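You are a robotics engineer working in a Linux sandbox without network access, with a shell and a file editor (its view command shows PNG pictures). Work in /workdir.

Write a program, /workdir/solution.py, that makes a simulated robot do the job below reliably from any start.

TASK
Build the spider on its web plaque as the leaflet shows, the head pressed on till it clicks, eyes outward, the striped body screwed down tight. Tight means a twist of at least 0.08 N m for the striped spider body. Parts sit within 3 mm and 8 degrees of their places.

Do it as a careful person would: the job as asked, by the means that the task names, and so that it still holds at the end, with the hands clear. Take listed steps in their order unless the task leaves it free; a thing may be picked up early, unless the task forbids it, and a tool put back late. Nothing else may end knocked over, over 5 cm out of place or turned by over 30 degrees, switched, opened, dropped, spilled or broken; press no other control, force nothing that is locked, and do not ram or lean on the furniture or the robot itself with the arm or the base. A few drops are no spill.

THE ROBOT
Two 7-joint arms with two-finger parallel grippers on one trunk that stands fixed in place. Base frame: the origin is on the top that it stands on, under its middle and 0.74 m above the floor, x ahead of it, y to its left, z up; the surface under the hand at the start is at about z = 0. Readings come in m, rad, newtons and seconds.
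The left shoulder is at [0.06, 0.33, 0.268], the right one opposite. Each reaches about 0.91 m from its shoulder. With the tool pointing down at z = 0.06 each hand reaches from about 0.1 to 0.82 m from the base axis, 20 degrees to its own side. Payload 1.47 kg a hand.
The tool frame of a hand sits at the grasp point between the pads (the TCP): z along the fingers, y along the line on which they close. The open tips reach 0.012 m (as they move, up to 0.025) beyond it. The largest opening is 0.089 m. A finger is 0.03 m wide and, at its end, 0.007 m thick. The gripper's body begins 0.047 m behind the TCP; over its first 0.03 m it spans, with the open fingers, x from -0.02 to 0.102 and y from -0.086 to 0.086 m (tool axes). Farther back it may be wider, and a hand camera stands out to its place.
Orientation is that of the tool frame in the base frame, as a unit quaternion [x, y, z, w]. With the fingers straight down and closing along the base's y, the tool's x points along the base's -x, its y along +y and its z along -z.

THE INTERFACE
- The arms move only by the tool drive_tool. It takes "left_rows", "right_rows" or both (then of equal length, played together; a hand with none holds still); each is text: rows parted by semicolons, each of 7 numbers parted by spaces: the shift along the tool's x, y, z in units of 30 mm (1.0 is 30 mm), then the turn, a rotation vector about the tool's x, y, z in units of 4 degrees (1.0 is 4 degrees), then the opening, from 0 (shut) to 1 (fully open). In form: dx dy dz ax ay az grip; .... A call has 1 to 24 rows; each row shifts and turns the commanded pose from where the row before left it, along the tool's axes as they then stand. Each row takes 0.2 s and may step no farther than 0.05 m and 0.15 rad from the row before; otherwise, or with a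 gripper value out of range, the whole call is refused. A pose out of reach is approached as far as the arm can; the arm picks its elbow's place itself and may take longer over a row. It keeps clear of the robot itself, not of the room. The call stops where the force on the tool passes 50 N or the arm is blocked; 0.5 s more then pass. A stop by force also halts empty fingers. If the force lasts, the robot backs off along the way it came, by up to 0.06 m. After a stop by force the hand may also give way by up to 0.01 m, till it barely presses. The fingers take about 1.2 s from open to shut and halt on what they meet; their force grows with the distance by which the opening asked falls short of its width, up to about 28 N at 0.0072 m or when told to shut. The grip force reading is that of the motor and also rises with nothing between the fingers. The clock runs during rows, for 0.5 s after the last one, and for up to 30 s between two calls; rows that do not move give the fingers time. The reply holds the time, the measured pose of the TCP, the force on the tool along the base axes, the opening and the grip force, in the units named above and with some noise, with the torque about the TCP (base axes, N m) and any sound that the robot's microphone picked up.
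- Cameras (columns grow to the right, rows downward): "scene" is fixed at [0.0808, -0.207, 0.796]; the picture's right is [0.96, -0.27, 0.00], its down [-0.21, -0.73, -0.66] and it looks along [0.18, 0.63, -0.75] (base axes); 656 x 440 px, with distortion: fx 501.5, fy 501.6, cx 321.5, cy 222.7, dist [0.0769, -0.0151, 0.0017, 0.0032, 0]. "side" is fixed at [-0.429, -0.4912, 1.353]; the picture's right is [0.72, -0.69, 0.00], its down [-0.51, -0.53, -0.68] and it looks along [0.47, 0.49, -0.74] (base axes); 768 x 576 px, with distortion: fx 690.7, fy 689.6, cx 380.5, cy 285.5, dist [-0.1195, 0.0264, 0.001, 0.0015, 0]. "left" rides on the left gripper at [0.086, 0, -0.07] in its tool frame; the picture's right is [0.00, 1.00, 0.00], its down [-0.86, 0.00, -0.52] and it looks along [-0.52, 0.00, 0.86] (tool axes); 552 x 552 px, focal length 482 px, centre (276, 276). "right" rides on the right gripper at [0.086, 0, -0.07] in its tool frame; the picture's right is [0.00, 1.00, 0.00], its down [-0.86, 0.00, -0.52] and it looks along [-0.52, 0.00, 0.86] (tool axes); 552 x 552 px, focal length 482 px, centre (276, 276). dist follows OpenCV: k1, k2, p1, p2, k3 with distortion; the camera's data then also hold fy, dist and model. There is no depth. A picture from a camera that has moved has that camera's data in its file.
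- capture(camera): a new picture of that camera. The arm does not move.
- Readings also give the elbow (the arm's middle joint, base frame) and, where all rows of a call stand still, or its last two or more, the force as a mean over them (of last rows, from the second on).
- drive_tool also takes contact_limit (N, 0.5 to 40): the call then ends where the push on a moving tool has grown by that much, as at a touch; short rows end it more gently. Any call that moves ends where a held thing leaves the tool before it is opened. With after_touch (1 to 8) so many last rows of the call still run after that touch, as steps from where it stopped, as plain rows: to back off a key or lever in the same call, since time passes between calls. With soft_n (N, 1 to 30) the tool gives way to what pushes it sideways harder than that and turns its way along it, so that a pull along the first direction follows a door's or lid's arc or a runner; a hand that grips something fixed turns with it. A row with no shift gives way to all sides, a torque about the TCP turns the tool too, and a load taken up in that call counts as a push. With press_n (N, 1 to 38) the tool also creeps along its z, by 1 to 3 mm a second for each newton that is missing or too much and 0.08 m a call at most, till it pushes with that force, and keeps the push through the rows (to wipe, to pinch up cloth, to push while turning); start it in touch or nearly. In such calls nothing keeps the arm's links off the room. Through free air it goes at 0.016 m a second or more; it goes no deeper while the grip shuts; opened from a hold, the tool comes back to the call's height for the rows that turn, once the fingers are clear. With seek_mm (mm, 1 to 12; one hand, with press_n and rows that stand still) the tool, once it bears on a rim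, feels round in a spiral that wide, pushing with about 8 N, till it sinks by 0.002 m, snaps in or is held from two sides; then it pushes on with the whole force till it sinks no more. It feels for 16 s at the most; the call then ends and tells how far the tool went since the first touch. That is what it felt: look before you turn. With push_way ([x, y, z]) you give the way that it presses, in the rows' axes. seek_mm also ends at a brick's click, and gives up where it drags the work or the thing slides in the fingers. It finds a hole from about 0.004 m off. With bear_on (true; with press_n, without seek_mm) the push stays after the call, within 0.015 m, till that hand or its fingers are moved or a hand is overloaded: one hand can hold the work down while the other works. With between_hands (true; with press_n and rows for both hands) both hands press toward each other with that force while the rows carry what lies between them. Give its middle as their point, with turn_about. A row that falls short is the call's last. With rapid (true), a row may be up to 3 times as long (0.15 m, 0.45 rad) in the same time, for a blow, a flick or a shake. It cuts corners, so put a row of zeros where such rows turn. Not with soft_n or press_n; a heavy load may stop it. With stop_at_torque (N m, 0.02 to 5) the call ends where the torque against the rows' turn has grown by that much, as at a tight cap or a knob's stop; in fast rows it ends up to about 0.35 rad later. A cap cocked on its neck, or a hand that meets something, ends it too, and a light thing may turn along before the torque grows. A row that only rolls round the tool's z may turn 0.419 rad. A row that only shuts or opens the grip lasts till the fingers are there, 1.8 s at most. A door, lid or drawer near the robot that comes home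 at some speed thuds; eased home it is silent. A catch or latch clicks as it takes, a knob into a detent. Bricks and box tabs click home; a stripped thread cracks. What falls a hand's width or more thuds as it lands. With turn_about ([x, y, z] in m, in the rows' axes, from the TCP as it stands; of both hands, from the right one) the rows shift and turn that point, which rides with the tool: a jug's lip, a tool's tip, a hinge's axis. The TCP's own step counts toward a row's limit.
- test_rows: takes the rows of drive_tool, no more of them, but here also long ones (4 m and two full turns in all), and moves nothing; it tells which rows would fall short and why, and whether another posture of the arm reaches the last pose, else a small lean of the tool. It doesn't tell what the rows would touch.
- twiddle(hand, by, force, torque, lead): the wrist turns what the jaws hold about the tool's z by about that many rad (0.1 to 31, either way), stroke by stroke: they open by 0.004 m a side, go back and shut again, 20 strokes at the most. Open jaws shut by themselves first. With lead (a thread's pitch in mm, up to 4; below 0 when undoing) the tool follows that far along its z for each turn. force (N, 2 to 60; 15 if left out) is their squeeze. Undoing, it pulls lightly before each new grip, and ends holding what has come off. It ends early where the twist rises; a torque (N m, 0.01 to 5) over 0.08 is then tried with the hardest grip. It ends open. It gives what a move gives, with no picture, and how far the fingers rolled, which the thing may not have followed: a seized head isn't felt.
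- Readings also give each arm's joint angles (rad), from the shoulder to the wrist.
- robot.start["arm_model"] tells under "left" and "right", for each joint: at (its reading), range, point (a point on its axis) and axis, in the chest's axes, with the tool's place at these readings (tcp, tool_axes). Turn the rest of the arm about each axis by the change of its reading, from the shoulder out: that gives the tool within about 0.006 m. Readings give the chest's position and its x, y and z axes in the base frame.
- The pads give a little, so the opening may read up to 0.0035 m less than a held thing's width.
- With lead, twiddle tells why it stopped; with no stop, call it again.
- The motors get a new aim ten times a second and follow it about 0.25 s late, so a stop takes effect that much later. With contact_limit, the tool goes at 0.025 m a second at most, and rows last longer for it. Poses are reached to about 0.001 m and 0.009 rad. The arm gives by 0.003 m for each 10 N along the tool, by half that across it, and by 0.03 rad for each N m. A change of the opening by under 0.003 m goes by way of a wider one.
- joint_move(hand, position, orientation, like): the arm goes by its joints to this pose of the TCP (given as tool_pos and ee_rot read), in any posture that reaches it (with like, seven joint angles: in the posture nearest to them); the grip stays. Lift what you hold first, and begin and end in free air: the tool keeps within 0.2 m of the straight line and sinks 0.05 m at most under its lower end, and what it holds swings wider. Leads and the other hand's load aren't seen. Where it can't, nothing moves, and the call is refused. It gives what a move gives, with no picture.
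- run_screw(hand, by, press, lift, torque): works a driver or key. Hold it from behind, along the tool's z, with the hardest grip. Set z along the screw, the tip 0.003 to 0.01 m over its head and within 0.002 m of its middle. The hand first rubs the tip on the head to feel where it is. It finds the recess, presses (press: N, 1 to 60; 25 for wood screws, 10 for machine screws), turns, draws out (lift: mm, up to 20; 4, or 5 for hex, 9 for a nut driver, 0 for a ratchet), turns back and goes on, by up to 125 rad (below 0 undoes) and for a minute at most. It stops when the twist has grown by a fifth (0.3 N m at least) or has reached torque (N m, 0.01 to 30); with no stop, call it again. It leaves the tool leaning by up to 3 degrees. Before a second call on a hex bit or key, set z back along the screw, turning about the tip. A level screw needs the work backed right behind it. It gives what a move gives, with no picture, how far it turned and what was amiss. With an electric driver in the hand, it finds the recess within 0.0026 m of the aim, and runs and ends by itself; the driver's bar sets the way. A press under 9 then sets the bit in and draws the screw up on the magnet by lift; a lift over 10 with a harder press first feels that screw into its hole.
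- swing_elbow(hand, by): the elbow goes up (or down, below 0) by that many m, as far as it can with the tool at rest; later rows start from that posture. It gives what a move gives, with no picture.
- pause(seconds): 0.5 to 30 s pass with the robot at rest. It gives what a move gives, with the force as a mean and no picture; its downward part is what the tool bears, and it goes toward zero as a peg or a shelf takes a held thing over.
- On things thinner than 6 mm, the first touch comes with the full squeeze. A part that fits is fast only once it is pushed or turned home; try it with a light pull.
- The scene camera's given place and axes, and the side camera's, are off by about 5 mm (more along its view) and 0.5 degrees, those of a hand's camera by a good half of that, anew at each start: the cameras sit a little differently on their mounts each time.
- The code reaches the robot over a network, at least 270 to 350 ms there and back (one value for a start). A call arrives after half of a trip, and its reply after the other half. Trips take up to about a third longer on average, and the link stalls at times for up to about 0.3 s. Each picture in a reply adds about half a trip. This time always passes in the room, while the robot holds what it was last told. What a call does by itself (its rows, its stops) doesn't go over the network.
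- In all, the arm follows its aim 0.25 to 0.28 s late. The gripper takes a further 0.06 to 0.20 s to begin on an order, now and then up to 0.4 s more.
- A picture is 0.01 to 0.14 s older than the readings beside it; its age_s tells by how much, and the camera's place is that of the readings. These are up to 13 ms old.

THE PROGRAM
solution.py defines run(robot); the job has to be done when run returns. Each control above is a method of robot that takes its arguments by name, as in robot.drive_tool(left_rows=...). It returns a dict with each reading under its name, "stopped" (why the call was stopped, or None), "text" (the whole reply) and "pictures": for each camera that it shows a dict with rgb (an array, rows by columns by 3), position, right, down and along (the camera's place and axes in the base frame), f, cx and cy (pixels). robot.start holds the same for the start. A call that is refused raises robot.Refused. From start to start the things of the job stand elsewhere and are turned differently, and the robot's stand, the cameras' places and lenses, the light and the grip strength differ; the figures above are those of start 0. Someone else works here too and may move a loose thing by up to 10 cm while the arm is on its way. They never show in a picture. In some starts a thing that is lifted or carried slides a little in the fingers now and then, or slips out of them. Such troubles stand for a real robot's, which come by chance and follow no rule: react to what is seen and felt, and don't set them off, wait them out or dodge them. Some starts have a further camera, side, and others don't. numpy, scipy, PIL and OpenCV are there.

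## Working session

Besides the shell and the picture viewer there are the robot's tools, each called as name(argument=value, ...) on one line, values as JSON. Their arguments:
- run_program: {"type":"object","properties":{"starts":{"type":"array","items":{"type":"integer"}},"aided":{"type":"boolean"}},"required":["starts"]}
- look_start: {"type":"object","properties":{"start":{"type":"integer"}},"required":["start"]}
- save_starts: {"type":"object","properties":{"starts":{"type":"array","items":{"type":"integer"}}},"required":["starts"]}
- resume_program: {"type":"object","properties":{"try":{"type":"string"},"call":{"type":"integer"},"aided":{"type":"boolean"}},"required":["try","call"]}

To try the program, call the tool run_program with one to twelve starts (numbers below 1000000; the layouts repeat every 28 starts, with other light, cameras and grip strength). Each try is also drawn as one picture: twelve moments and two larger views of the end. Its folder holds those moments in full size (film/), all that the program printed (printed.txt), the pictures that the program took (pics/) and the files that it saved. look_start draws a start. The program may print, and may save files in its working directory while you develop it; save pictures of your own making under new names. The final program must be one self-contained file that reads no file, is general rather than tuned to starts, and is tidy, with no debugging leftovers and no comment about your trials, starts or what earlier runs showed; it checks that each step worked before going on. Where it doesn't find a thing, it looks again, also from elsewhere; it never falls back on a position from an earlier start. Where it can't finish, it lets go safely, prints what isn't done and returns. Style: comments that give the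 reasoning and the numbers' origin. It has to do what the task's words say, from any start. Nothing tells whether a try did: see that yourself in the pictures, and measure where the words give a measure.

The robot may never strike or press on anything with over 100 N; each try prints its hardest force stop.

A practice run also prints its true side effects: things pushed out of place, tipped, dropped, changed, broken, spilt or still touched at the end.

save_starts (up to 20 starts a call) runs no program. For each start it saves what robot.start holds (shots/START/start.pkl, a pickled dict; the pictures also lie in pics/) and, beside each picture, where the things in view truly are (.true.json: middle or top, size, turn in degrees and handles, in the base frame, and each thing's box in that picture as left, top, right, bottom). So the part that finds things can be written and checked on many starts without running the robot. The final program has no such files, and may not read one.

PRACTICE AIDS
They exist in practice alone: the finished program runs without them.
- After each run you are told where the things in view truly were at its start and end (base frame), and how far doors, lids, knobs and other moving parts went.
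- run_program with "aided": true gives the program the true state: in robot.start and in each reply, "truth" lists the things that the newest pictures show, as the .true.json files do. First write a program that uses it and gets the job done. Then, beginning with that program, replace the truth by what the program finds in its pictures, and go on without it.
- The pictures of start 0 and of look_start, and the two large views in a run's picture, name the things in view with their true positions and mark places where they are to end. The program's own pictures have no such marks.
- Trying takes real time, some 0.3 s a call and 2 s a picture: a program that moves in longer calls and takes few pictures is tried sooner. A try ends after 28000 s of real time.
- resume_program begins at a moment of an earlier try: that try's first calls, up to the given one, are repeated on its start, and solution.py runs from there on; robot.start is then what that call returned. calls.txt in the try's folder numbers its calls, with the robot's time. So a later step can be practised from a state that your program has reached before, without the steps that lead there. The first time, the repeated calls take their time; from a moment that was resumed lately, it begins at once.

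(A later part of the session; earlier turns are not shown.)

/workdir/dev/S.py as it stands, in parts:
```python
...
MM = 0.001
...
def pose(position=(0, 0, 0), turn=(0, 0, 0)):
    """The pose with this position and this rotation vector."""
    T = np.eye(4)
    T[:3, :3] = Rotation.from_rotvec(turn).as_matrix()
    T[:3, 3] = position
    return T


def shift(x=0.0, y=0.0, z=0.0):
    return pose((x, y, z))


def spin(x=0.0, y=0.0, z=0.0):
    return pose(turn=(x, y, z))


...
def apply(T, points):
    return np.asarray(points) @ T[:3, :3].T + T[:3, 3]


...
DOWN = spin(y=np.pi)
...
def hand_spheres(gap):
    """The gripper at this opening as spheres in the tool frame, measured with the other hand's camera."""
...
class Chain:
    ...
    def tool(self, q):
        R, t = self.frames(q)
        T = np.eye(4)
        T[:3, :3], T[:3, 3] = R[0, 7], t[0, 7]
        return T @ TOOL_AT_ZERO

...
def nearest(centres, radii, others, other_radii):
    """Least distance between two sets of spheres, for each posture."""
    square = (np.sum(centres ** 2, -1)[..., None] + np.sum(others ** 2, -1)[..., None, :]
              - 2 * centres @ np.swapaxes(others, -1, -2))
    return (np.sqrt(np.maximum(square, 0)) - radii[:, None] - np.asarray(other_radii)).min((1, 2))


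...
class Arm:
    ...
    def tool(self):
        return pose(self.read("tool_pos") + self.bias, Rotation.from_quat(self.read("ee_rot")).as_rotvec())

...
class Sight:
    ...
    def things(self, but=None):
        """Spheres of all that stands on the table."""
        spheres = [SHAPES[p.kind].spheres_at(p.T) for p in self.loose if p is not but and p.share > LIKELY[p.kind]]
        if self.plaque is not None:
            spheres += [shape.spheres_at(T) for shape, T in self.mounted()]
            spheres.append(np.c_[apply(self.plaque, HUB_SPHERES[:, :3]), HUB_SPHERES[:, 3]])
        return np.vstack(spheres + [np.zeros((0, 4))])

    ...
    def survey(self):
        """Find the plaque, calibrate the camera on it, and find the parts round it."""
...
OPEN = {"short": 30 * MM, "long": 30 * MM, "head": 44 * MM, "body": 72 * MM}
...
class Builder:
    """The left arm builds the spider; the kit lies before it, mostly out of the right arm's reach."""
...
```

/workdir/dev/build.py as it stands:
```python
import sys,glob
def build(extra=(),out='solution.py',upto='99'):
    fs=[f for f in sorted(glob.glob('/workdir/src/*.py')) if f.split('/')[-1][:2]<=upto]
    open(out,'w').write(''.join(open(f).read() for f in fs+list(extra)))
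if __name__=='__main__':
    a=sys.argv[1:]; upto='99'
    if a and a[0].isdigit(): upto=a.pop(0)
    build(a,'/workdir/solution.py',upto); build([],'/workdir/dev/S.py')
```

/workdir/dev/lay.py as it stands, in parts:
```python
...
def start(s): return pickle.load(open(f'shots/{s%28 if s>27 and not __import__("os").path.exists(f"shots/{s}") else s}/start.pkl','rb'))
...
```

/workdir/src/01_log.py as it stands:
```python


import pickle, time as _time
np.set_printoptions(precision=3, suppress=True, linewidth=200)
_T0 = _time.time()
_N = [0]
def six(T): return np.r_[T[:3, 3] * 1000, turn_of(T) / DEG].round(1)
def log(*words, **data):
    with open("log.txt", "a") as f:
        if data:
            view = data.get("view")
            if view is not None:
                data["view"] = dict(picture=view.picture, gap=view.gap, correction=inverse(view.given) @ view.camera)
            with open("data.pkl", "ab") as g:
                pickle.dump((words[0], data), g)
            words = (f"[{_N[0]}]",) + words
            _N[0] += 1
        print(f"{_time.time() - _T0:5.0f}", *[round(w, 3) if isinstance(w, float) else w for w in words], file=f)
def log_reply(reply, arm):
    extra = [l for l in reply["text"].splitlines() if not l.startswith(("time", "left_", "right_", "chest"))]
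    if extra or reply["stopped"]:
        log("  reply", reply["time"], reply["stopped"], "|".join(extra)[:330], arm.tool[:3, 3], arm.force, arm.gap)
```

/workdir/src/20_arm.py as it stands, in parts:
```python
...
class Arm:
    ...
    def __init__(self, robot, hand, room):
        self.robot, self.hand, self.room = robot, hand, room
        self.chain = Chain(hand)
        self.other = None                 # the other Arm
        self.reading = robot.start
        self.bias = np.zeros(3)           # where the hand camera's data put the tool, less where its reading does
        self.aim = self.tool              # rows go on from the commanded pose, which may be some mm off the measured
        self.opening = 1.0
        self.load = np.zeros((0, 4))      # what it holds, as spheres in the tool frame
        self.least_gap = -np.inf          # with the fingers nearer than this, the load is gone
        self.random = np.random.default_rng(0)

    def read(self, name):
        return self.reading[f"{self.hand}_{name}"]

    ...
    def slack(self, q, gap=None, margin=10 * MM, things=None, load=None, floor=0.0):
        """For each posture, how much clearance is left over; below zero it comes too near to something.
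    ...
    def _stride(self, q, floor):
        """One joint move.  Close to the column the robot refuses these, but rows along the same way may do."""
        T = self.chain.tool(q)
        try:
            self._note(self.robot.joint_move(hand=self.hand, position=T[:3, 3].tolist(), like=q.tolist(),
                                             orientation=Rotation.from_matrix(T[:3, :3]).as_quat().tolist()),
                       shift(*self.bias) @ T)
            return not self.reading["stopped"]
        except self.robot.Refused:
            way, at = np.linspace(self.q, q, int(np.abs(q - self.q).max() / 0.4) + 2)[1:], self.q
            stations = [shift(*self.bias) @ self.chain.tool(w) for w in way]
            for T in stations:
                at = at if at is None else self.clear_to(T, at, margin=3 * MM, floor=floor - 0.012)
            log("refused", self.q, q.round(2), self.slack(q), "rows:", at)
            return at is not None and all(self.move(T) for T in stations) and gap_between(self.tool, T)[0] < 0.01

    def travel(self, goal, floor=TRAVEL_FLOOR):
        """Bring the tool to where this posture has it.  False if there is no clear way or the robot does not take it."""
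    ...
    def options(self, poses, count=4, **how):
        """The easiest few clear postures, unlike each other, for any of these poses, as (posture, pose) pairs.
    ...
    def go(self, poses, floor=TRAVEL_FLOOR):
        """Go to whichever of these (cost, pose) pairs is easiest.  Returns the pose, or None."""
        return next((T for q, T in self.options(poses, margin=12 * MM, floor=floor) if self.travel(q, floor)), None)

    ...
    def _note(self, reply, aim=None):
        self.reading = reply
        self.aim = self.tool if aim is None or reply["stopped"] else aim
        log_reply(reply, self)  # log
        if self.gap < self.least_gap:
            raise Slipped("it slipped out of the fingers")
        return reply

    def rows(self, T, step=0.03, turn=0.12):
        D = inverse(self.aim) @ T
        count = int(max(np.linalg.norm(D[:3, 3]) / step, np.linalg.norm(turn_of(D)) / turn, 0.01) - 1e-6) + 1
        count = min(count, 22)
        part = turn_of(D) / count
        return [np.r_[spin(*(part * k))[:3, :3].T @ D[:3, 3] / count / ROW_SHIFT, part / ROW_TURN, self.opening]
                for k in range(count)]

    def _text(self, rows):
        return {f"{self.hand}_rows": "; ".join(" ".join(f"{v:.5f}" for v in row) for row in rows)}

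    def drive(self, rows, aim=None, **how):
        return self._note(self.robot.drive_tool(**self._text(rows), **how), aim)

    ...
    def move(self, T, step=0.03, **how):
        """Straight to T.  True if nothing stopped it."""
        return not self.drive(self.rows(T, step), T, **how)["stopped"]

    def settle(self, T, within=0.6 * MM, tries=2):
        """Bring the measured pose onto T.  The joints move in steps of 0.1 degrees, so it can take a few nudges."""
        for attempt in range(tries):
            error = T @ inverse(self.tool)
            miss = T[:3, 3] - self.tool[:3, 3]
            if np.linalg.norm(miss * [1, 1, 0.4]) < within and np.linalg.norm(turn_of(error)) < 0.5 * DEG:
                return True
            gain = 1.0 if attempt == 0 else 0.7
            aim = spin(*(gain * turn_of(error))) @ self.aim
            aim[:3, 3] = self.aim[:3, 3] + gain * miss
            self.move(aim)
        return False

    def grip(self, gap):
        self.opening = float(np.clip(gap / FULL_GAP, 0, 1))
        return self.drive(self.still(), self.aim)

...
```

View /workdir/runs/017_start1/film.png

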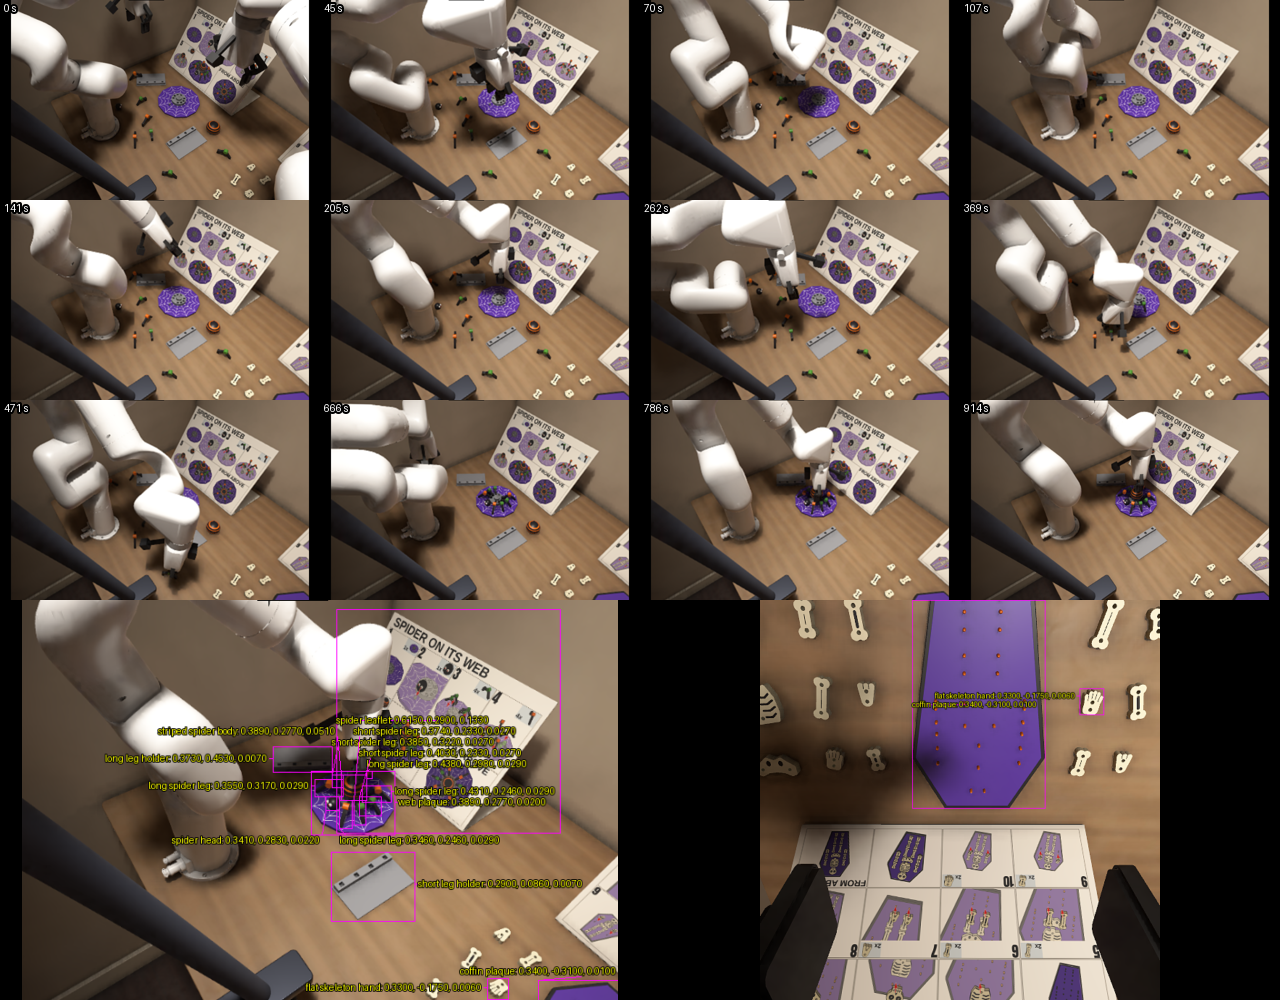

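```bash
cd /workdir && sed -i 's/"left_", "right_", "chest"/"left_", "right_", "chest", "left joints allow"/' src/01_log.py && cat > dev/lg.sh <<'EOF'
#!/bin/bash
# compact log view
grep -v " notice \| track \|reply [0-9.]* None left joints allow[^|]*$" $1/log.txt | sed 's/left joints allow a turn about the tool.s z of//; s/  */ /g' | cut -c1-${2:-230}
EOF
chmod +x dev/lg.sh; dev/lg.sh runs/017_start1 | awk '$1>327' | head -150
```

```text
 328 shut 0.013 [ 0.7 0.5 -0.4 -0.1 0.2 0.1] [ 0.7 -0.3 0.9]
 338 [34] hold short [ 1.566 0.024 0.122 0.101 0.551 -0.001] 0.936 0.013
 344 lined up short [ -3.4 0.7 -15. -0.1 -0. 0.2]
 347 lowered 11.538 [ 0.4 -1.1 2.7]
 353 reply 348.3 stopped in row 3 (left hand): it sank and bears again, or is held from two sides; the commanded pose is now the measured one : [4.014, -1.92]|the left tool went since the first touch: [-0.0018, -0.0014, -0.012]|st
 353 sought -0.562 [-0.3 -0.3 1. ]
 356 pushed -0.562 [-2.1 0.3 5.7] False
 361 check 1 [ 0.553 0.07 -0.565 -0.041 1.429 0.325] 0.883
 374 [39] fetch short [185.8 167.9 -0.6 -0.1 0.9 66.6] cost [2.34 5.775] slant 14.383 grasp [ 31.1 0. 48.4 0. 180. 0. ] q [ 0.721 -0.518 -0.061 2.902 0.052 0.998 -1.342] change [ 0.8 -0.3 -0.3 -0.2 -0.3 -0.3] 0.7
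 378 shut 0.013 [-0.8 0.5 0.2 0.2 0.2 0. ] [-0.1 -0.8 -0.2]
 392 [40] hold short [-1.374 0.184 0.063 0.491 -0.783 -0.469] 0.967 0.013
 398 lined up short [ -0.2 -0.2 -15.9 0.2 0.2 0.1]
 400 lowered 6.12 [ 0.1 -0.7 -0.4]
 410 reply 396.6 stopped in row 3 (left hand): it sank and bears again, or is held from two sides; the commanded pose is now the measured one : [5.236, -0.698]|the left tool went since the first touch: [0.0013, 0.0008, 0.0003]|sto
 410 sought -0.78 [ 0.7 -1.9 0.3]
 413 pushed -1.08 [-0.5 -0.3 6.2] False
 417 check 2 [ 0.455 0.256 -0.767 -1.877 -6.79 0.642] 0.648
 423 check 2 [-0.258 0.498 0.248 0.286 0.616 1.397] 0.804
 437 [46] fetch short [358.1 -12.2 -0.5 0.8 0.6 -63.9] cost [0.147 3.687] slant 0.885 grasp [ 31.1 0. 48.4 0. 180. 0. ] q [ 1.33 0.265 -0.469 2.143 0.161 0.782 2.787] change [ 0.8 -0.7 0.5 -0.3 -0.6 0.2] 0.864
 441 shut 0.013 [0.6 0.2 0.2 0.1 0. 0.1] [-0.3 0.5 -0.7]
 456 [47] hold short [ 0.591 -0.191 -0.158 0.24 -1.065 -0.303] 0.664 0.013
 464 lined up short [ 1.3 -1.3 -14.7 -0.1 0. 0.2]
 467 lowered 11.447 [-1.1 -0.4 2.2]
 474 reply 453.4 stopped in row 3 (left hand): it sank and bears again, or is held from two sides; the commanded pose is now the measured one : [2.443, -4.363]|the left tool went since the first touch: [-0.0008, 0.0014, -0.0113]|s
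 474 sought -0.053 [ 0.1 -0.3 0.9]
 477 pushed 0.047 [-1.8 0.5 6.2] False
 481 check 3 [ 1.453 -0.48 -0.747 1.092 -5.648 0.493] 0.438
 495 [52] fetch short [141.2 33.5 -0.5 0.7 1. -47.8] cost [0.082 3.664] slant 1.148 grasp [ 31.1 0. 48.4 0. 180. 0. ] q [ 1.297 -0.206 -0.04 2.677 -0.005 0.688 -2.714] change [ 0.4 -0.6 1.1 -0.1 -1.6 0.1] 0.619
 499 shut 0.013 [ 0.1 -0.2 -0.4 -0. 0. 0. ] [ 0.8 -0.6 -0.1]
 508 [53] hold short [ 0.162 0.278 -0.907 0.13 -1.842 -0.066] 0.524 0.013
 517 lined up short [ 1.1 -0.1 -15.8 -0. -0. 0.1]
 520 lowered 10.329 [0. 0.5 2.9]
 529 reply 494.8 stopped in row 3 (left hand): it sank and bears again, or is held from two sides; the commanded pose is now the measured one : [1.047, -4.887]|the left tool went since the first touch: [-0.0017, 0.0018, -0.0102]|s
 529 sought 0.329 [-1.2 0.2 0.7]
 532 pushed 0.229 [-4. -0.3 7.5] False
 537 check 4 [ 0.952 -0.411 0.008 -0.246 -5.513 -0.827] 0.542
 553 [58] fetch long [193.5 243.2 0.5 0.1 0.5 20.4] cost [2.182 5.866] slant 14.218 grasp [ 37.1 0. 53.3 0. 180. 0. ] q [ 0.599 -0.635 0.01 2.96 -0.152 1.03 -2.091] change [ 0.4 0. 0.1 -0.1 -0.8 -0.3] 0.771
 557 shut 0.013 [ 0.9 0.3 -0.6 -0.1 0. 0.1] [0.3 1.1 0.2]
 572 [59] hold long [ 1.364 0.134 -1.087 0.474 5.529 -0.639] 0.885 0.013
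 578 lined up long [ -0.9 -0.1 -14.9 0.2 -0.2 0. ]
 582 lowered 14.588 [-0.5 -0.1 2.3]
 592 reply 540.7 stopped in row 3 (left hand): it sank and bears again, or is held from two sides; the commanded pose is now the measured one : [4.712, -2.269]|the left tool went since the first touch: [0.0011, 0.0019, -0.0116]|st
 592 sought 3.088 [ 0.8 -1.2 0.4]
 596 pushed 2.688 [-1.8 1. 6.4] False
 601 check 5 [ 0.65 -0.021 -0.325 -0.021 1.21 -0.648] 0.967
 614 [64] fetch long [ 147.4 226.8 0.4 0.1 0.3 -123.1] cost [4.533 7.502] slant 20.697 grasp [ 41.6 0. 50.9 -0. -165. -0. ] q [ 1.084 -0.56 0.162 2.922 0.016 1.129 2.157] change [-0.1 -0.1 0.1 -0.1 -0.1 0.3] 0.796
 618 shut 0.013 [ 0.4 -0.9 0.3 -0.2 0.2 0.3] [-0.1 -0.3 0.1]
 629 [65] hold long [-0.031 0.085 0.11 -1.185 -0.665 -0.769] 0.841 0.013
 637 lined up long [ 3.8 0.2 -14.3 0.1 0.3 0.2]
 641 lowered 5.682 [-1. 0.5 -0.1]
 677 reply 595.5 None : [5.934, -0.873]|the left tool went since the first touch: [-0.003, 0.0022, 0.0002] [0.448 0.236 0.059] [ 1.6 -1.8 3.7] 0.013
 677 sought 0.182 [ 1.6 -1.8 3.7]
 682 pushed -0.218 [ 1.6 -0.8 5.5] False
 688 check 6 [-0.043 0.49 0.096 -0.304 0.424 0.978] 0.663
 706 [70] fetch long [344.6 492.6 4.7 -5.7 0.4 164. ] cost [0.354 3.973] slant 3.947 grasp [ 37.1 0. 53.3 0. 180. 0. ] q [-0.45 -0.426 -0.225 2.848 -0.068 0.665 -0.878] change [-0.8 -0.1 0.6 0.1 -0.1 -0. ] 0.65
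 710 shut 0.013 [-0.6 -0.7 -0.4 0.3 -0. -0.2] [ 0.3 -0.1 0.3]
 719 [71] hold long [-0.11 0.045 -0.54 0.773 -1.339 -0.539] 0.764 0.013
 726 lined up long [ -0. -0.2 -15.6 0.1 -0.2 0.2]
 730 lowered 5.982 [0. 0.6 0.1]
 766 reply 655.0 None : [2.967, -4.712]|the left tool went since the first touch: [-0.0019, 0.0033, -0.0004] [0.348 0.318 0.063] [-1.4 1.7 3.5] 0.013
 766 sought 0.582 [-1.4 1.7 3.5]
 769 pushed 0.382 [-2.2 0.2 5.8] False
 774 check 7 [ 0.233 -1.534 -0.158 0.108 0.105 -3.008] 0.637
 796 [76] fetch long [168. 536.1 0.5 0.3 0.3 -23.5] cost [2.619 5.993] slant 15.387 grasp [ 41.6 0. 50.9 -0. -165. -0. ] q [-0.789 -0.501 0.119 2.901 -0.239 0.874 2.211] change [ 0.9 -0.3 -0.5 -0.1 -0.9 0.6] 0.734
 799 shut 0.013 [-0. 0.4 1.1 0.2 -0.1 0.1] [-0.7 -0.8 -0.3]
 819 [77] hold long [ 0.933 0.004 -0.294 0.839 1.588 -0.456] 0.758 0.013
 825 lined up long [ 3.4 0.1 -14. 0. -0.3 -0.3]
 828 lowered 4.244 [-0.2 -0.1 -0.2]
 860 reply 728.1 None : [0.349, -5.76]|the left tool went since the first touch: [-0.0019, 0.0032, -0.0007] [0.446 0.306 0.058] [-3.8 2.9 6.5] 0.013
 860 sought -1.756 [-3.8 2.9 6.5]
 863 pushed -1.756 [-3.7 2. 5.3] False
 868 check 8 [ 0.86 0.186 -0.447 0.102 0.164 0.782] 0.745
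 872 [81] locate [387.9 274.9 -0.7 -0. 0.1 26.9]
 874 check 0 [ 0.243 -0.086 -0.213 0.007 -0.42 0.241] 0.853
 874 check 1 [-0.536 0.631 -0.23 0.65 1.013 0.877] 0.861
 874 check 2 [-0.198 0.999 0.063 0.262 0.292 1.835] 0.813
 875 check 3 [-0.35 -0.803 -0.053 -0.057 0.93 -1.074] 0.767
 875 check 4 [ 1.436 -0.211 0.331 -2.29 -3.427 0.397] 0.963
 875 check 5 [-0.236 0.667 -0.376 0.081 0.799 0.695] 0.892
 875 check 6 [-0.239 0.558 -0.002 0.252 0.23 1.007] 0.719
 875 check 7 [-0.062 -1.458 0.209 -0.201 0.584 -2.885] 0.855
 875 check 8 [ 0.401 0.124 0.563 -1.462 1.42 -0.464] 0.666
 886 [85] fetch body [413.5 71.3 0.6 0. -0.6 -0. ] cost [0.076 3.694] slant 0.557 grasp [ 0. 0. 36.5 0. 180. 0. ] q [ 0.206 0.126 0.428 2.358 -0.098 0.663 -2.431] change [-0.2 0.2 -0.1 -0. 0. 0. ] 0.836
 889 shut 0.054 [-0. 0.2 0.2 -0.1 -0. -0.1] [-0.1 0.7 1.1]
 896 [86] hold body [-1.009 0.091 0.803 0.142 0.481 -0.113] 0.937 0.054
 903 lined up body [ 0.3 0.9 -12.9 0.2 -0.2 -0.3]
 906 lowered 4.728 [-0.5 0.2 1.6]
 909 pushed 4.728 [-2.8 -1. 6.1] False
 916 [89] locate [387.6 275.9 -0.5 0.1 -0. 26.9]
 952 stroke 4.8 True [0.01, 0.12, 0.02] [-3. -0.8 8.8] [0.388 0.275 0.067] [ 0.305 -0.14 -0.148 2.73 -0.037 0.553 -1.888]
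 980 stroke 4.8 True [0.01, 0.06, 0.03] [-4.2 0.5 10.2] [0.389 0.275 0.069] [ 0.281 -0.141 -0.124 2.726 -0.031 0.559 -1.894]
 1006 stroke 4.8 True [0.06, 0.08, 0.02] [-3. 4.1 9.5] [0.39 0.276 0.068] [ 0.262 -0.138 -0.105 2.724 -0.021 0.557 -1.897]
 1036 reply 876.8 stopped in row 20 (left hand): the torque grew by the amount asked; the commanded pose is now the measured one : [1.571, -4.538]|stopped in row 20 (left hand): the torque grew by the amount asked; the commanded p
 1036 stroke 4.8 False [0.0, -0.02, -0.11] [-0.5 -0.2 0.8] [0.389 0.275 0.068] [ 0.204 -0.141 -0.042 2.724 -0.014 0.559 -1.438]
 1040 reply 878.9 stopped in row 4 (left hand): the torque grew by the amount asked; the commanded pose is now the measured one : [1.571, -4.712]|stopped in row 4 (left hand): the torque grew by the amount asked; the commanded pos
 1040 tighten [-0.03, 0.04, 0.03] [-1.6 0.1 0.6]
 1055 reply 890.1 stopped in row 2 (left hand): the torque grew by the amount asked; the commanded pose is now the measured one : [5.934, -0.175]|stopped in row 2 (left hand): the torque grew by the amount asked; the commanded pos
 1055 stroke 4.8 False [-0.04, -0.05, -0.08] [-0.8 -0.6 0.9] [0.39 0.275 0.069] [-0.206 -0.15 0.387 2.721 0.105 0.56 2.822]
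 1059 reply 891.8 stopped in row 3 (left hand): the torque grew by the amount asked; the commanded pose is now the measured one : [5.934, -0.349]|stopped in row 3 (left hand): the torque grew by the amount asked; the commanded pos
 1059 tighten [-0.04, 0.02, -0.03] [-2.2 -0.6 1.5]
 1071 reply 898.7 stopped in row 2 (left hand): the torque grew by the amount asked; the commanded pose is now the measured one : [5.934, -0.349]|stopped in row 2 (left hand): the torque grew by the amount asked; the commanded pos
 1071 stroke 4.8 False [0.0, 0.03, -0.1] [-0.5 -0.6 0.7] [0.39 0.275 0.068] [-0.204 -0.147 0.382 2.721 0.098 0.56 2.779]
 1074 reply 900.3 stopped in row 3 (left hand): the torque grew by the amount asked; the commanded pose is now the measured one : [5.934, -0.349]|stopped in row 3 (left hand): the torque grew by the amount asked; the commanded pos
 1074 tighten [-0.1, 0.07, 0.01] [-2. -0.4 0.4]
 1086 reply 908.1 stopped in row 2 (left hand): the torque grew by the amount asked; the commanded pose is now the measured one : [5.934, -0.349]|stopped in row 2 (left hand): the torque grew by the amount asked; the commanded pos
 1086 stroke 4.8 False [0.01, -0.02, -0.09] [ 0.7 -0.1 -0.2] [0.39 0.276 0.07 ] [-0.195 -0.155 0.372 2.726 0.117 0.559 2.723]
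 1090 reply 909.9 stopped in row 3 (left hand): the torque grew by the amount asked; the commanded pose is now the measured one : [5.934, -0.349]|stopped in row 3 (left hand): the torque grew by the amount asked; the commanded pos
 1090 tighten [-0.03, 0.08, -0.04] [-1.1 -0.9 1.4]
```

```bash
cd /workdir && python3 dev/lay.py | cut -c1-175 | sed 's/leaf.*col/col/'
```

```text
0 9 plq [0.353, 0.33] -176 r 0.29 col [('s', 0.12), ('s', 0.18)] xy [0.174 0.052] [0.482 0.582] [('short', 0.004, 0)]
1 10 plq [0.396, 0.267] 178 r 0.34 col [('h', 0.11), ('l', 0.15), ('l', 0.18), ('s', 0.2), ('s', 0.2)] xy [ 0.131 -0.033] [0.413 0.5
2 10 plq [0.323, 0.295] -177 r 0.27 col [('h', 0.13), ('s', 0.13), ('l', 0.19)] xy [0.123 0.007] [0.457 0.59 ] [('long'
3 9 plq [0.368, 0.304] -91 r 0.31 col [('s', 0.1), ('s', 0.1), ('s', 0.14), ('l', 0.19)] xy [0.089 0.094] [0.462 0.565]
4 10 plq [0.332, 0.215] 179 r 0.3 col [('l', 0.13), ('l', 0.15)] xy [ 0.147 -0.053] [0.475 0.487] [('long', 0.0, 4), ('sh
5 10 plq [0.213, 0.188] -87 r 0.21 col [('l', 0.18)] xy [ 0.173 -0.11 ] [0.469 0.469] [('long', 0.0, 4)]
6 9 plq [0.34, 0.279] -92 r 0.28 col [('s', 0.13), ('s', 0.18)] xy [0.116 0.046] [0.523 0.517] []
7 9 plq [0.323, 0.299] -167 r 0.26 col [('s', 0.13)] xy [0.12  0.024] [0.528 0.562] [('long', 0.0, 4)]
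8 10 plq [0.32, 0.502] 177 r 0.31 col [('s', 0.17), ('s', 0.18)] xy [0.058 0.198] [0.464 0.786] []
9 10 plq [0.326, 0.288] -179 r 0.27 col [('l', 0.12), ('s', 0.12), ('l', 0.18), ('s', 0.18)] xy [0.151 0.028] [0.491 0.576] [('long'
10 10 plq [0.324, 0.188] -180 r 0.3 col [('l', 0.11), ('s', 0.13)] xy [ 0.136 -0.054] [0.478 0.465] [('long', 0.0, 4), 
11 9 plq [0.393, 0.32] -174 r 0.33 col [('b', 0.11), ('s', 0.12), ('l', 0.15), ('s', 0.16), ('s', 0.18)] xy [0.067 0.13
12 10 plq [0.269, 0.368] -74 r 0.21 col [('l', 0.1), ('b', 0.11)] xy [0.081 0.084] [0.429 0.624] [('long', 0.0, 4), (
13 10 plq [0.327, 0.397] 174 r 0.28 col [('s', 0.11), ('s', 0.18)] xy [0.131 0.177] [0.471 0.697] [('long', 0.0, 4), 
14 10 plq [0.302, 0.222] -4 r 0.27 col [('s', 0.13), ('l', 0.19), ('s', 0.19)] xy [ 0.121 -0.066] [0.49  0.484] []
15 10 plq [0.274, 0.263] 176 r 0.22 col [('l', 0.09), ('s', 0.11), ('l', 0.17)] xy [ 0.07  -0.032] [0.496 0.492] [('lon
16 10 plq [0.342, 0.225] -180 r 0.3 col [('l', 0.13), ('l', 0.17), ('s', 0.19)] xy [ 0.124 -0.104] [0.47  0.465] [('lon
17 10 plq [0.227, 0.502] -180 r 0.24 col [('s', 0.19)] xy [0.032 0.192] [0.374 0.757] [('long', 0.0, 4)]
18 10 plq [0.33, 0.21] -180 r 0.3 col [('s', 0.13), ('l', 0.15)] xy [ 0.086 -0.065] [0.478 0.436] [('long', 0.0, 4)]
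19 10 plq [0.28, 0.46] -180 r 0.26 col [('s', 0.12), ('h', 0.16)] xy [0.089 0.232] [0.436 0.739] [('long', 0.0, 4), (
20 10 plq [0.33, 0.21] -180 r 0.3 col [('l', 0.12), ('l', 0.13)] xy [ 0.139 -0.039] [0.474 0.482] []
21 10 plq [0.33, 0.21] -180 r 0.3 col [('s', 0.13), ('l', 0.13), ('s', 0.19)] xy [ 0.11  -0.064] [0.47 0.47] [('long', 
22 10 plq [0.324, 0.201] -179 r 0.29 col [('l', 0.12), ('l', 0.16)] xy [ 0.162 -0.019] [0.501 0.45 ] [('short', 0.0, 5)]
23 10 plq [0.328, 0.475] 87 r 0.3 col [('s', 0.12), ('l', 0.17)] xy [0.128 0.214] [0.474 0.703] [('long', 0.0, 4)]
24 10 plq [0.315, 0.313] 160 r 0.26 col [('s', 0.11), ('s', 0.12), ('l', 0.19)] xy [0.116 0.014] [0.436 0.592] [('long'
25 9 plq [0.319, 0.41] 177 r 0.27 col [('l', 0.12), ('s', 0.17)] xy [0.154 0.119] [0.452 0.667] [('long', 0.0, 4), ('
26 10 plq [0.283, 0.154] -179 r 0.28 col [('s', 0.14), ('h', 0.16)] xy [ 0.039 -0.115] [0.424 0.315] [('short', 0.004, 
27 10 plq [0.33, 0.41] -180 r 0.28 col [('s', 0.12), ('s', 0.18)] xy [0.098 0.15 ] [0.465 0.678] [('long', 0.004, 0),
```

```bash
cd /workdir && python3 - <<'EOF'
p='src/20_arm.py';s=open(p).read()
s=s.replace('''        self.aim = self.tool if aim is None or reply["stopped"] else aim
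''','''        self.halted = bool(reply["stopped"]) or "out of reach" in reply["text"]
        self.aim = self.tool if aim is None or self.halted else aim
''')
s=s.replace('''        self.reading = robot.start
''','''        self.reading = robot.start
        self.halted = False               # whether the last call was stopped or fell short
''')
s=s.replace('''        return not self.drive(self.rows(T, step), T, **how)["stopped"]
''','''        self.drive(self.rows(T, step), T, **how)
        return not self.halted
''')
s=s.replace('''            self.move(aim)
        return False
''','''            if not self.move(aim):
                break
        return False
''')
s=s.replace('''            return not self.reading["stopped"]
        except''','''            return not self.halted
        except''')
open(p,'w').write(s)
EOF
cat > dev/x_self.py <<'EOF'


def run(robot):
    b = Builder(robot); arm = b.arm; sight = b.sight
    b.idle.go([(0, shift(0.3, -0.33, 0.36) @ DOWN)])
    arm.grip(OPEN["short"])
    rng = np.random.default_rng(int(robot.start["left_tool_pos"][0] * 1e4))
    rec = []
    sight.survey()
    while len(rec) < 75:
        a = rng.uniform(-1.7, 1.2); r = rng.uniform(0.13, 0.17)
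        out = np.array([np.cos(a), np.sin(a), 0])
        tilt = rng.uniform(-0.2, 0.75)
        T = shift(*(np.array([.06, .33, 0.10]) + r * out)) @ pose(turn=np.cross([0, 0, 1], out) * tilt + out * rng.normal(0, .2)) @ spin(z=rng.uniform(-3.14, 3.14)) @ DOWN
        sign = rng.choice([0, 1])
        ok = [(q, T) for q, T in arm.options([(np.array([[0, np.inf], [np.inf, 0]][sign]), T)], margin=12 * MM, floor=0.05, count=8) if arm.slack(q + 0, margin=12 * MM, floor=0.0)[0] > 0.012]
        if not ok: continue
        q = ok[rng.integers(len(ok))][0]
        if not arm.travel(q): continue
        gap = rng.choice([0.03, 0.03, 0.044, 0.072]); arm.grip(gap)
        T = arm.tool
        down = shift(z=-rng.uniform(0.03, 0.07)) @ T
        goal = shift(*(-0.10 * out)) @ down
        hs = hand_spheres(gap); th = sight.things()
        pts = [apply(shift(*(-k * out)) @ down, hs[:, :3]) for k in np.linspace(0, .1, 6)]
        if min((p[:, 2] - hs[:, 3]).min() for p in pts) < 0.004 or min(nearest(p[None], hs[:, 3], th[:, :3], th[:, 3])[0] for p in pts) < 0.008:
            down = T; goal = shift(*(-0.10 * out)) @ T
        if arm.move(down, step=0.015, contact_limit=6):
            test = robot.test_rows(**arm._text(arm.rows(goal, 0.01)))
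            arm.move(goal, step=0.01, contact_limit=6)
            rec.append((arm.q, arm.gap, arm.reading["text"], test.get("text", str(test)), arm.tool))
        else:
            rec.append((arm.q, arm.gap, arm.reading["text"], "", arm.tool))
        pickle.dump(rec, open("self.pkl", "wb"))
        arm.move(down); arm.move(T)
EOF
python3 dev/build.py dev/x_self.py
```

```text
(no output)
```

run_program(starts=[5,8])

```text
start 5: the program ran to its end; ended at 1631 s after 773 calls; force stops 1, the hardest at 50 N; side effects: none; picture: runs/018_start5/film.png
truly, at the start (base frame, m): web plaque middle [0.213, 0.188, 0.02], turned 3.0 degrees; long spider leg middle [0.276, 0.329, 0.023], turned -122.0 degrees; long spider leg middle [0.346, 0.469, 0.021], turned -173.0 degrees; long spider leg middle [0.173, 0.469, 0.021], turned 132.0 degrees; long spider leg middle [0.469, 0.403, 0.021], turned -23.0 degrees; short spider leg middle [0.271, -0.11, 0.019], turned 92.0 degrees; short spider leg middle [0.391, -0.092, 0.019], turned -52.0 degrees; short spider leg middle [0.19, -0.022, 0.019], turned 174.0 degrees; short spider leg middle [0.386, 0.152, 0.019], turned 10.0 degrees; spider head middle [0.363, 0.231, 0.014], turned -168.0 degrees; striped spider body middle [0.408, -0.001, 0.021], turned -9.0 degrees; spider leaflet middle [0.625, 0.251, 0.133], turned -90.0 degrees; short leg holder middle [0.29, 0.036, 0.007], turned -90.0 degrees; flat skeleton foot middle [0.41, -0.17, 0.006], turned -93.0 degrees; long leg holder middle [0.221, 0.363, 0.007], turned 95.0 degrees; shin bone middle [0.33, -0.17, 0.006], turned -76.0 degrees
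truly, at the end (base frame, m): web plaque middle [0.213, 0.188, 0.02], turned 3.0 degrees; long spider leg middle [0.276, 0.329, 0.023], turned -122.0 degrees; long spider leg middle [0.346, 0.469, 0.021], turned -173.0 degrees; long spider leg middle [0.173, 0.469, 0.021], turned 132.0 degrees; long spider leg middle [0.469, 0.403, 0.021], turned -23.0 degrees; short spider leg middle [0.271, -0.11, 0.019], turned 92.0 degrees; short spider leg middle [0.391, -0.092, 0.019], turned -52.0 degrees; short spider leg middle [0.19, -0.022, 0.019], turned 174.0 degrees; short spider leg middle [0.386, 0.152, 0.019], turned 10.0 degrees; spider head middle [0.363, 0.231, 0.014], turned -168.0 degrees; striped spider body middle [0.408, -0.001, 0.021], turned -9.0 degrees; long leg holder middle [0.221, 0.363, 0.007], turned 95.0 degrees; short leg holder middle [0.29, 0.036, 0.007], turned -90.0 degrees; coffin plaque middle [0.34, -0.36, 0.01], turned -90.0 degrees; flat skeleton hand middle [0.33, -0.225, 0.006], turned -96.0 degrees; thigh bone middle [0.245, -0.225, 0.006], turned -103.0 degrees

start 8: the program ran to its end; ended at 1372 s after 735 calls; force stops 0; side effects: none; picture: runs/018_start8/film.png
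truly, at the start (base frame, m): web plaque middle [0.32, 0.502, 0.02], turned -93.0 degrees; long spider leg middle [0.163, 0.57, 0.021], turned 7.0 degrees; long spider leg middle [0.411, 0.786, 0.021], turned 170.0 degrees; long spider leg middle [0.447, 0.384, 0.021], turned -98.0 degrees; long spider leg middle [0.058, 0.631, 0.021], turned -23.0 degrees; short spider leg middle [0.145, 0.476, 0.019], turned 143.0 degrees; short spider leg middle [0.461, 0.624, 0.019], turned 145.0 degrees; short spider leg middle [0.457, 0.251, 0.019], turned 175.0 degrees; short spider leg middle [0.061, 0.507, 0.019], turned 85.0 degrees; spider head middle [0.464, 0.565, 0.014], turned -73.0 degrees; striped spider body middle [0.358, 0.198, 0.021], turned -167.0 degrees; skeleton leaflet middle [0.609, -0.11, 0.133], turned -90.0 degrees; upper arm bone middle [0.41, 0.075, 0.006], turned -97.0 degrees; flat skeleton foot middle [0.41, 0.13, 0.006], turned -93.0 degrees; coffin plaque middle [0.34, -0.06, 0.01], turned -90.0 degrees; flat skeleton hand middle [0.33, 0.075, 0.006], turned -96.0 degrees
truly, at the end (base frame, m): web plaque middle [0.32, 0.502, 0.02], turned -93.0 degrees; long spider leg middle [0.163, 0.57, 0.021], turned 7.0 degrees; long spider leg middle [0.411, 0.786, 0.021], turned 170.0 degrees; long spider leg middle [0.447, 0.384, 0.021], turned -98.0 degrees; long spider leg middle [0.058, 0.631, 0.021], turned -23.0 degrees; short spider leg middle [0.145, 0.476, 0.019], turned 143.0 degrees; short spider leg middle [0.461, 0.624, 0.019], turned 145.0 degrees; short spider leg middle [0.457, 0.251, 0.019], turned 175.0 degrees; short spider leg middle [0.061, 0.507, 0.019], turned 85.0 degrees; spider head middle [0.464, 0.565, 0.014], turned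 -73.0 degrees; striped spider body middle [0.358, 0.198, 0.021], turned -167.0 degrees; forearm bone middle [0.245, 0.13, 0.006], turned -77.0 degrees; thigh bone middle [0.245, 0.075, 0.006], turned -103.0 degrees; short leg holder middle [0.285, 0.337, 0.007], turned -89.0 degrees; shin bone middle [0.33, 0.13, 0.006], turned -76.0 degrees; flat skeleton hand middle [0.33, 0.075, 0.006], turned -96.0 degrees
```

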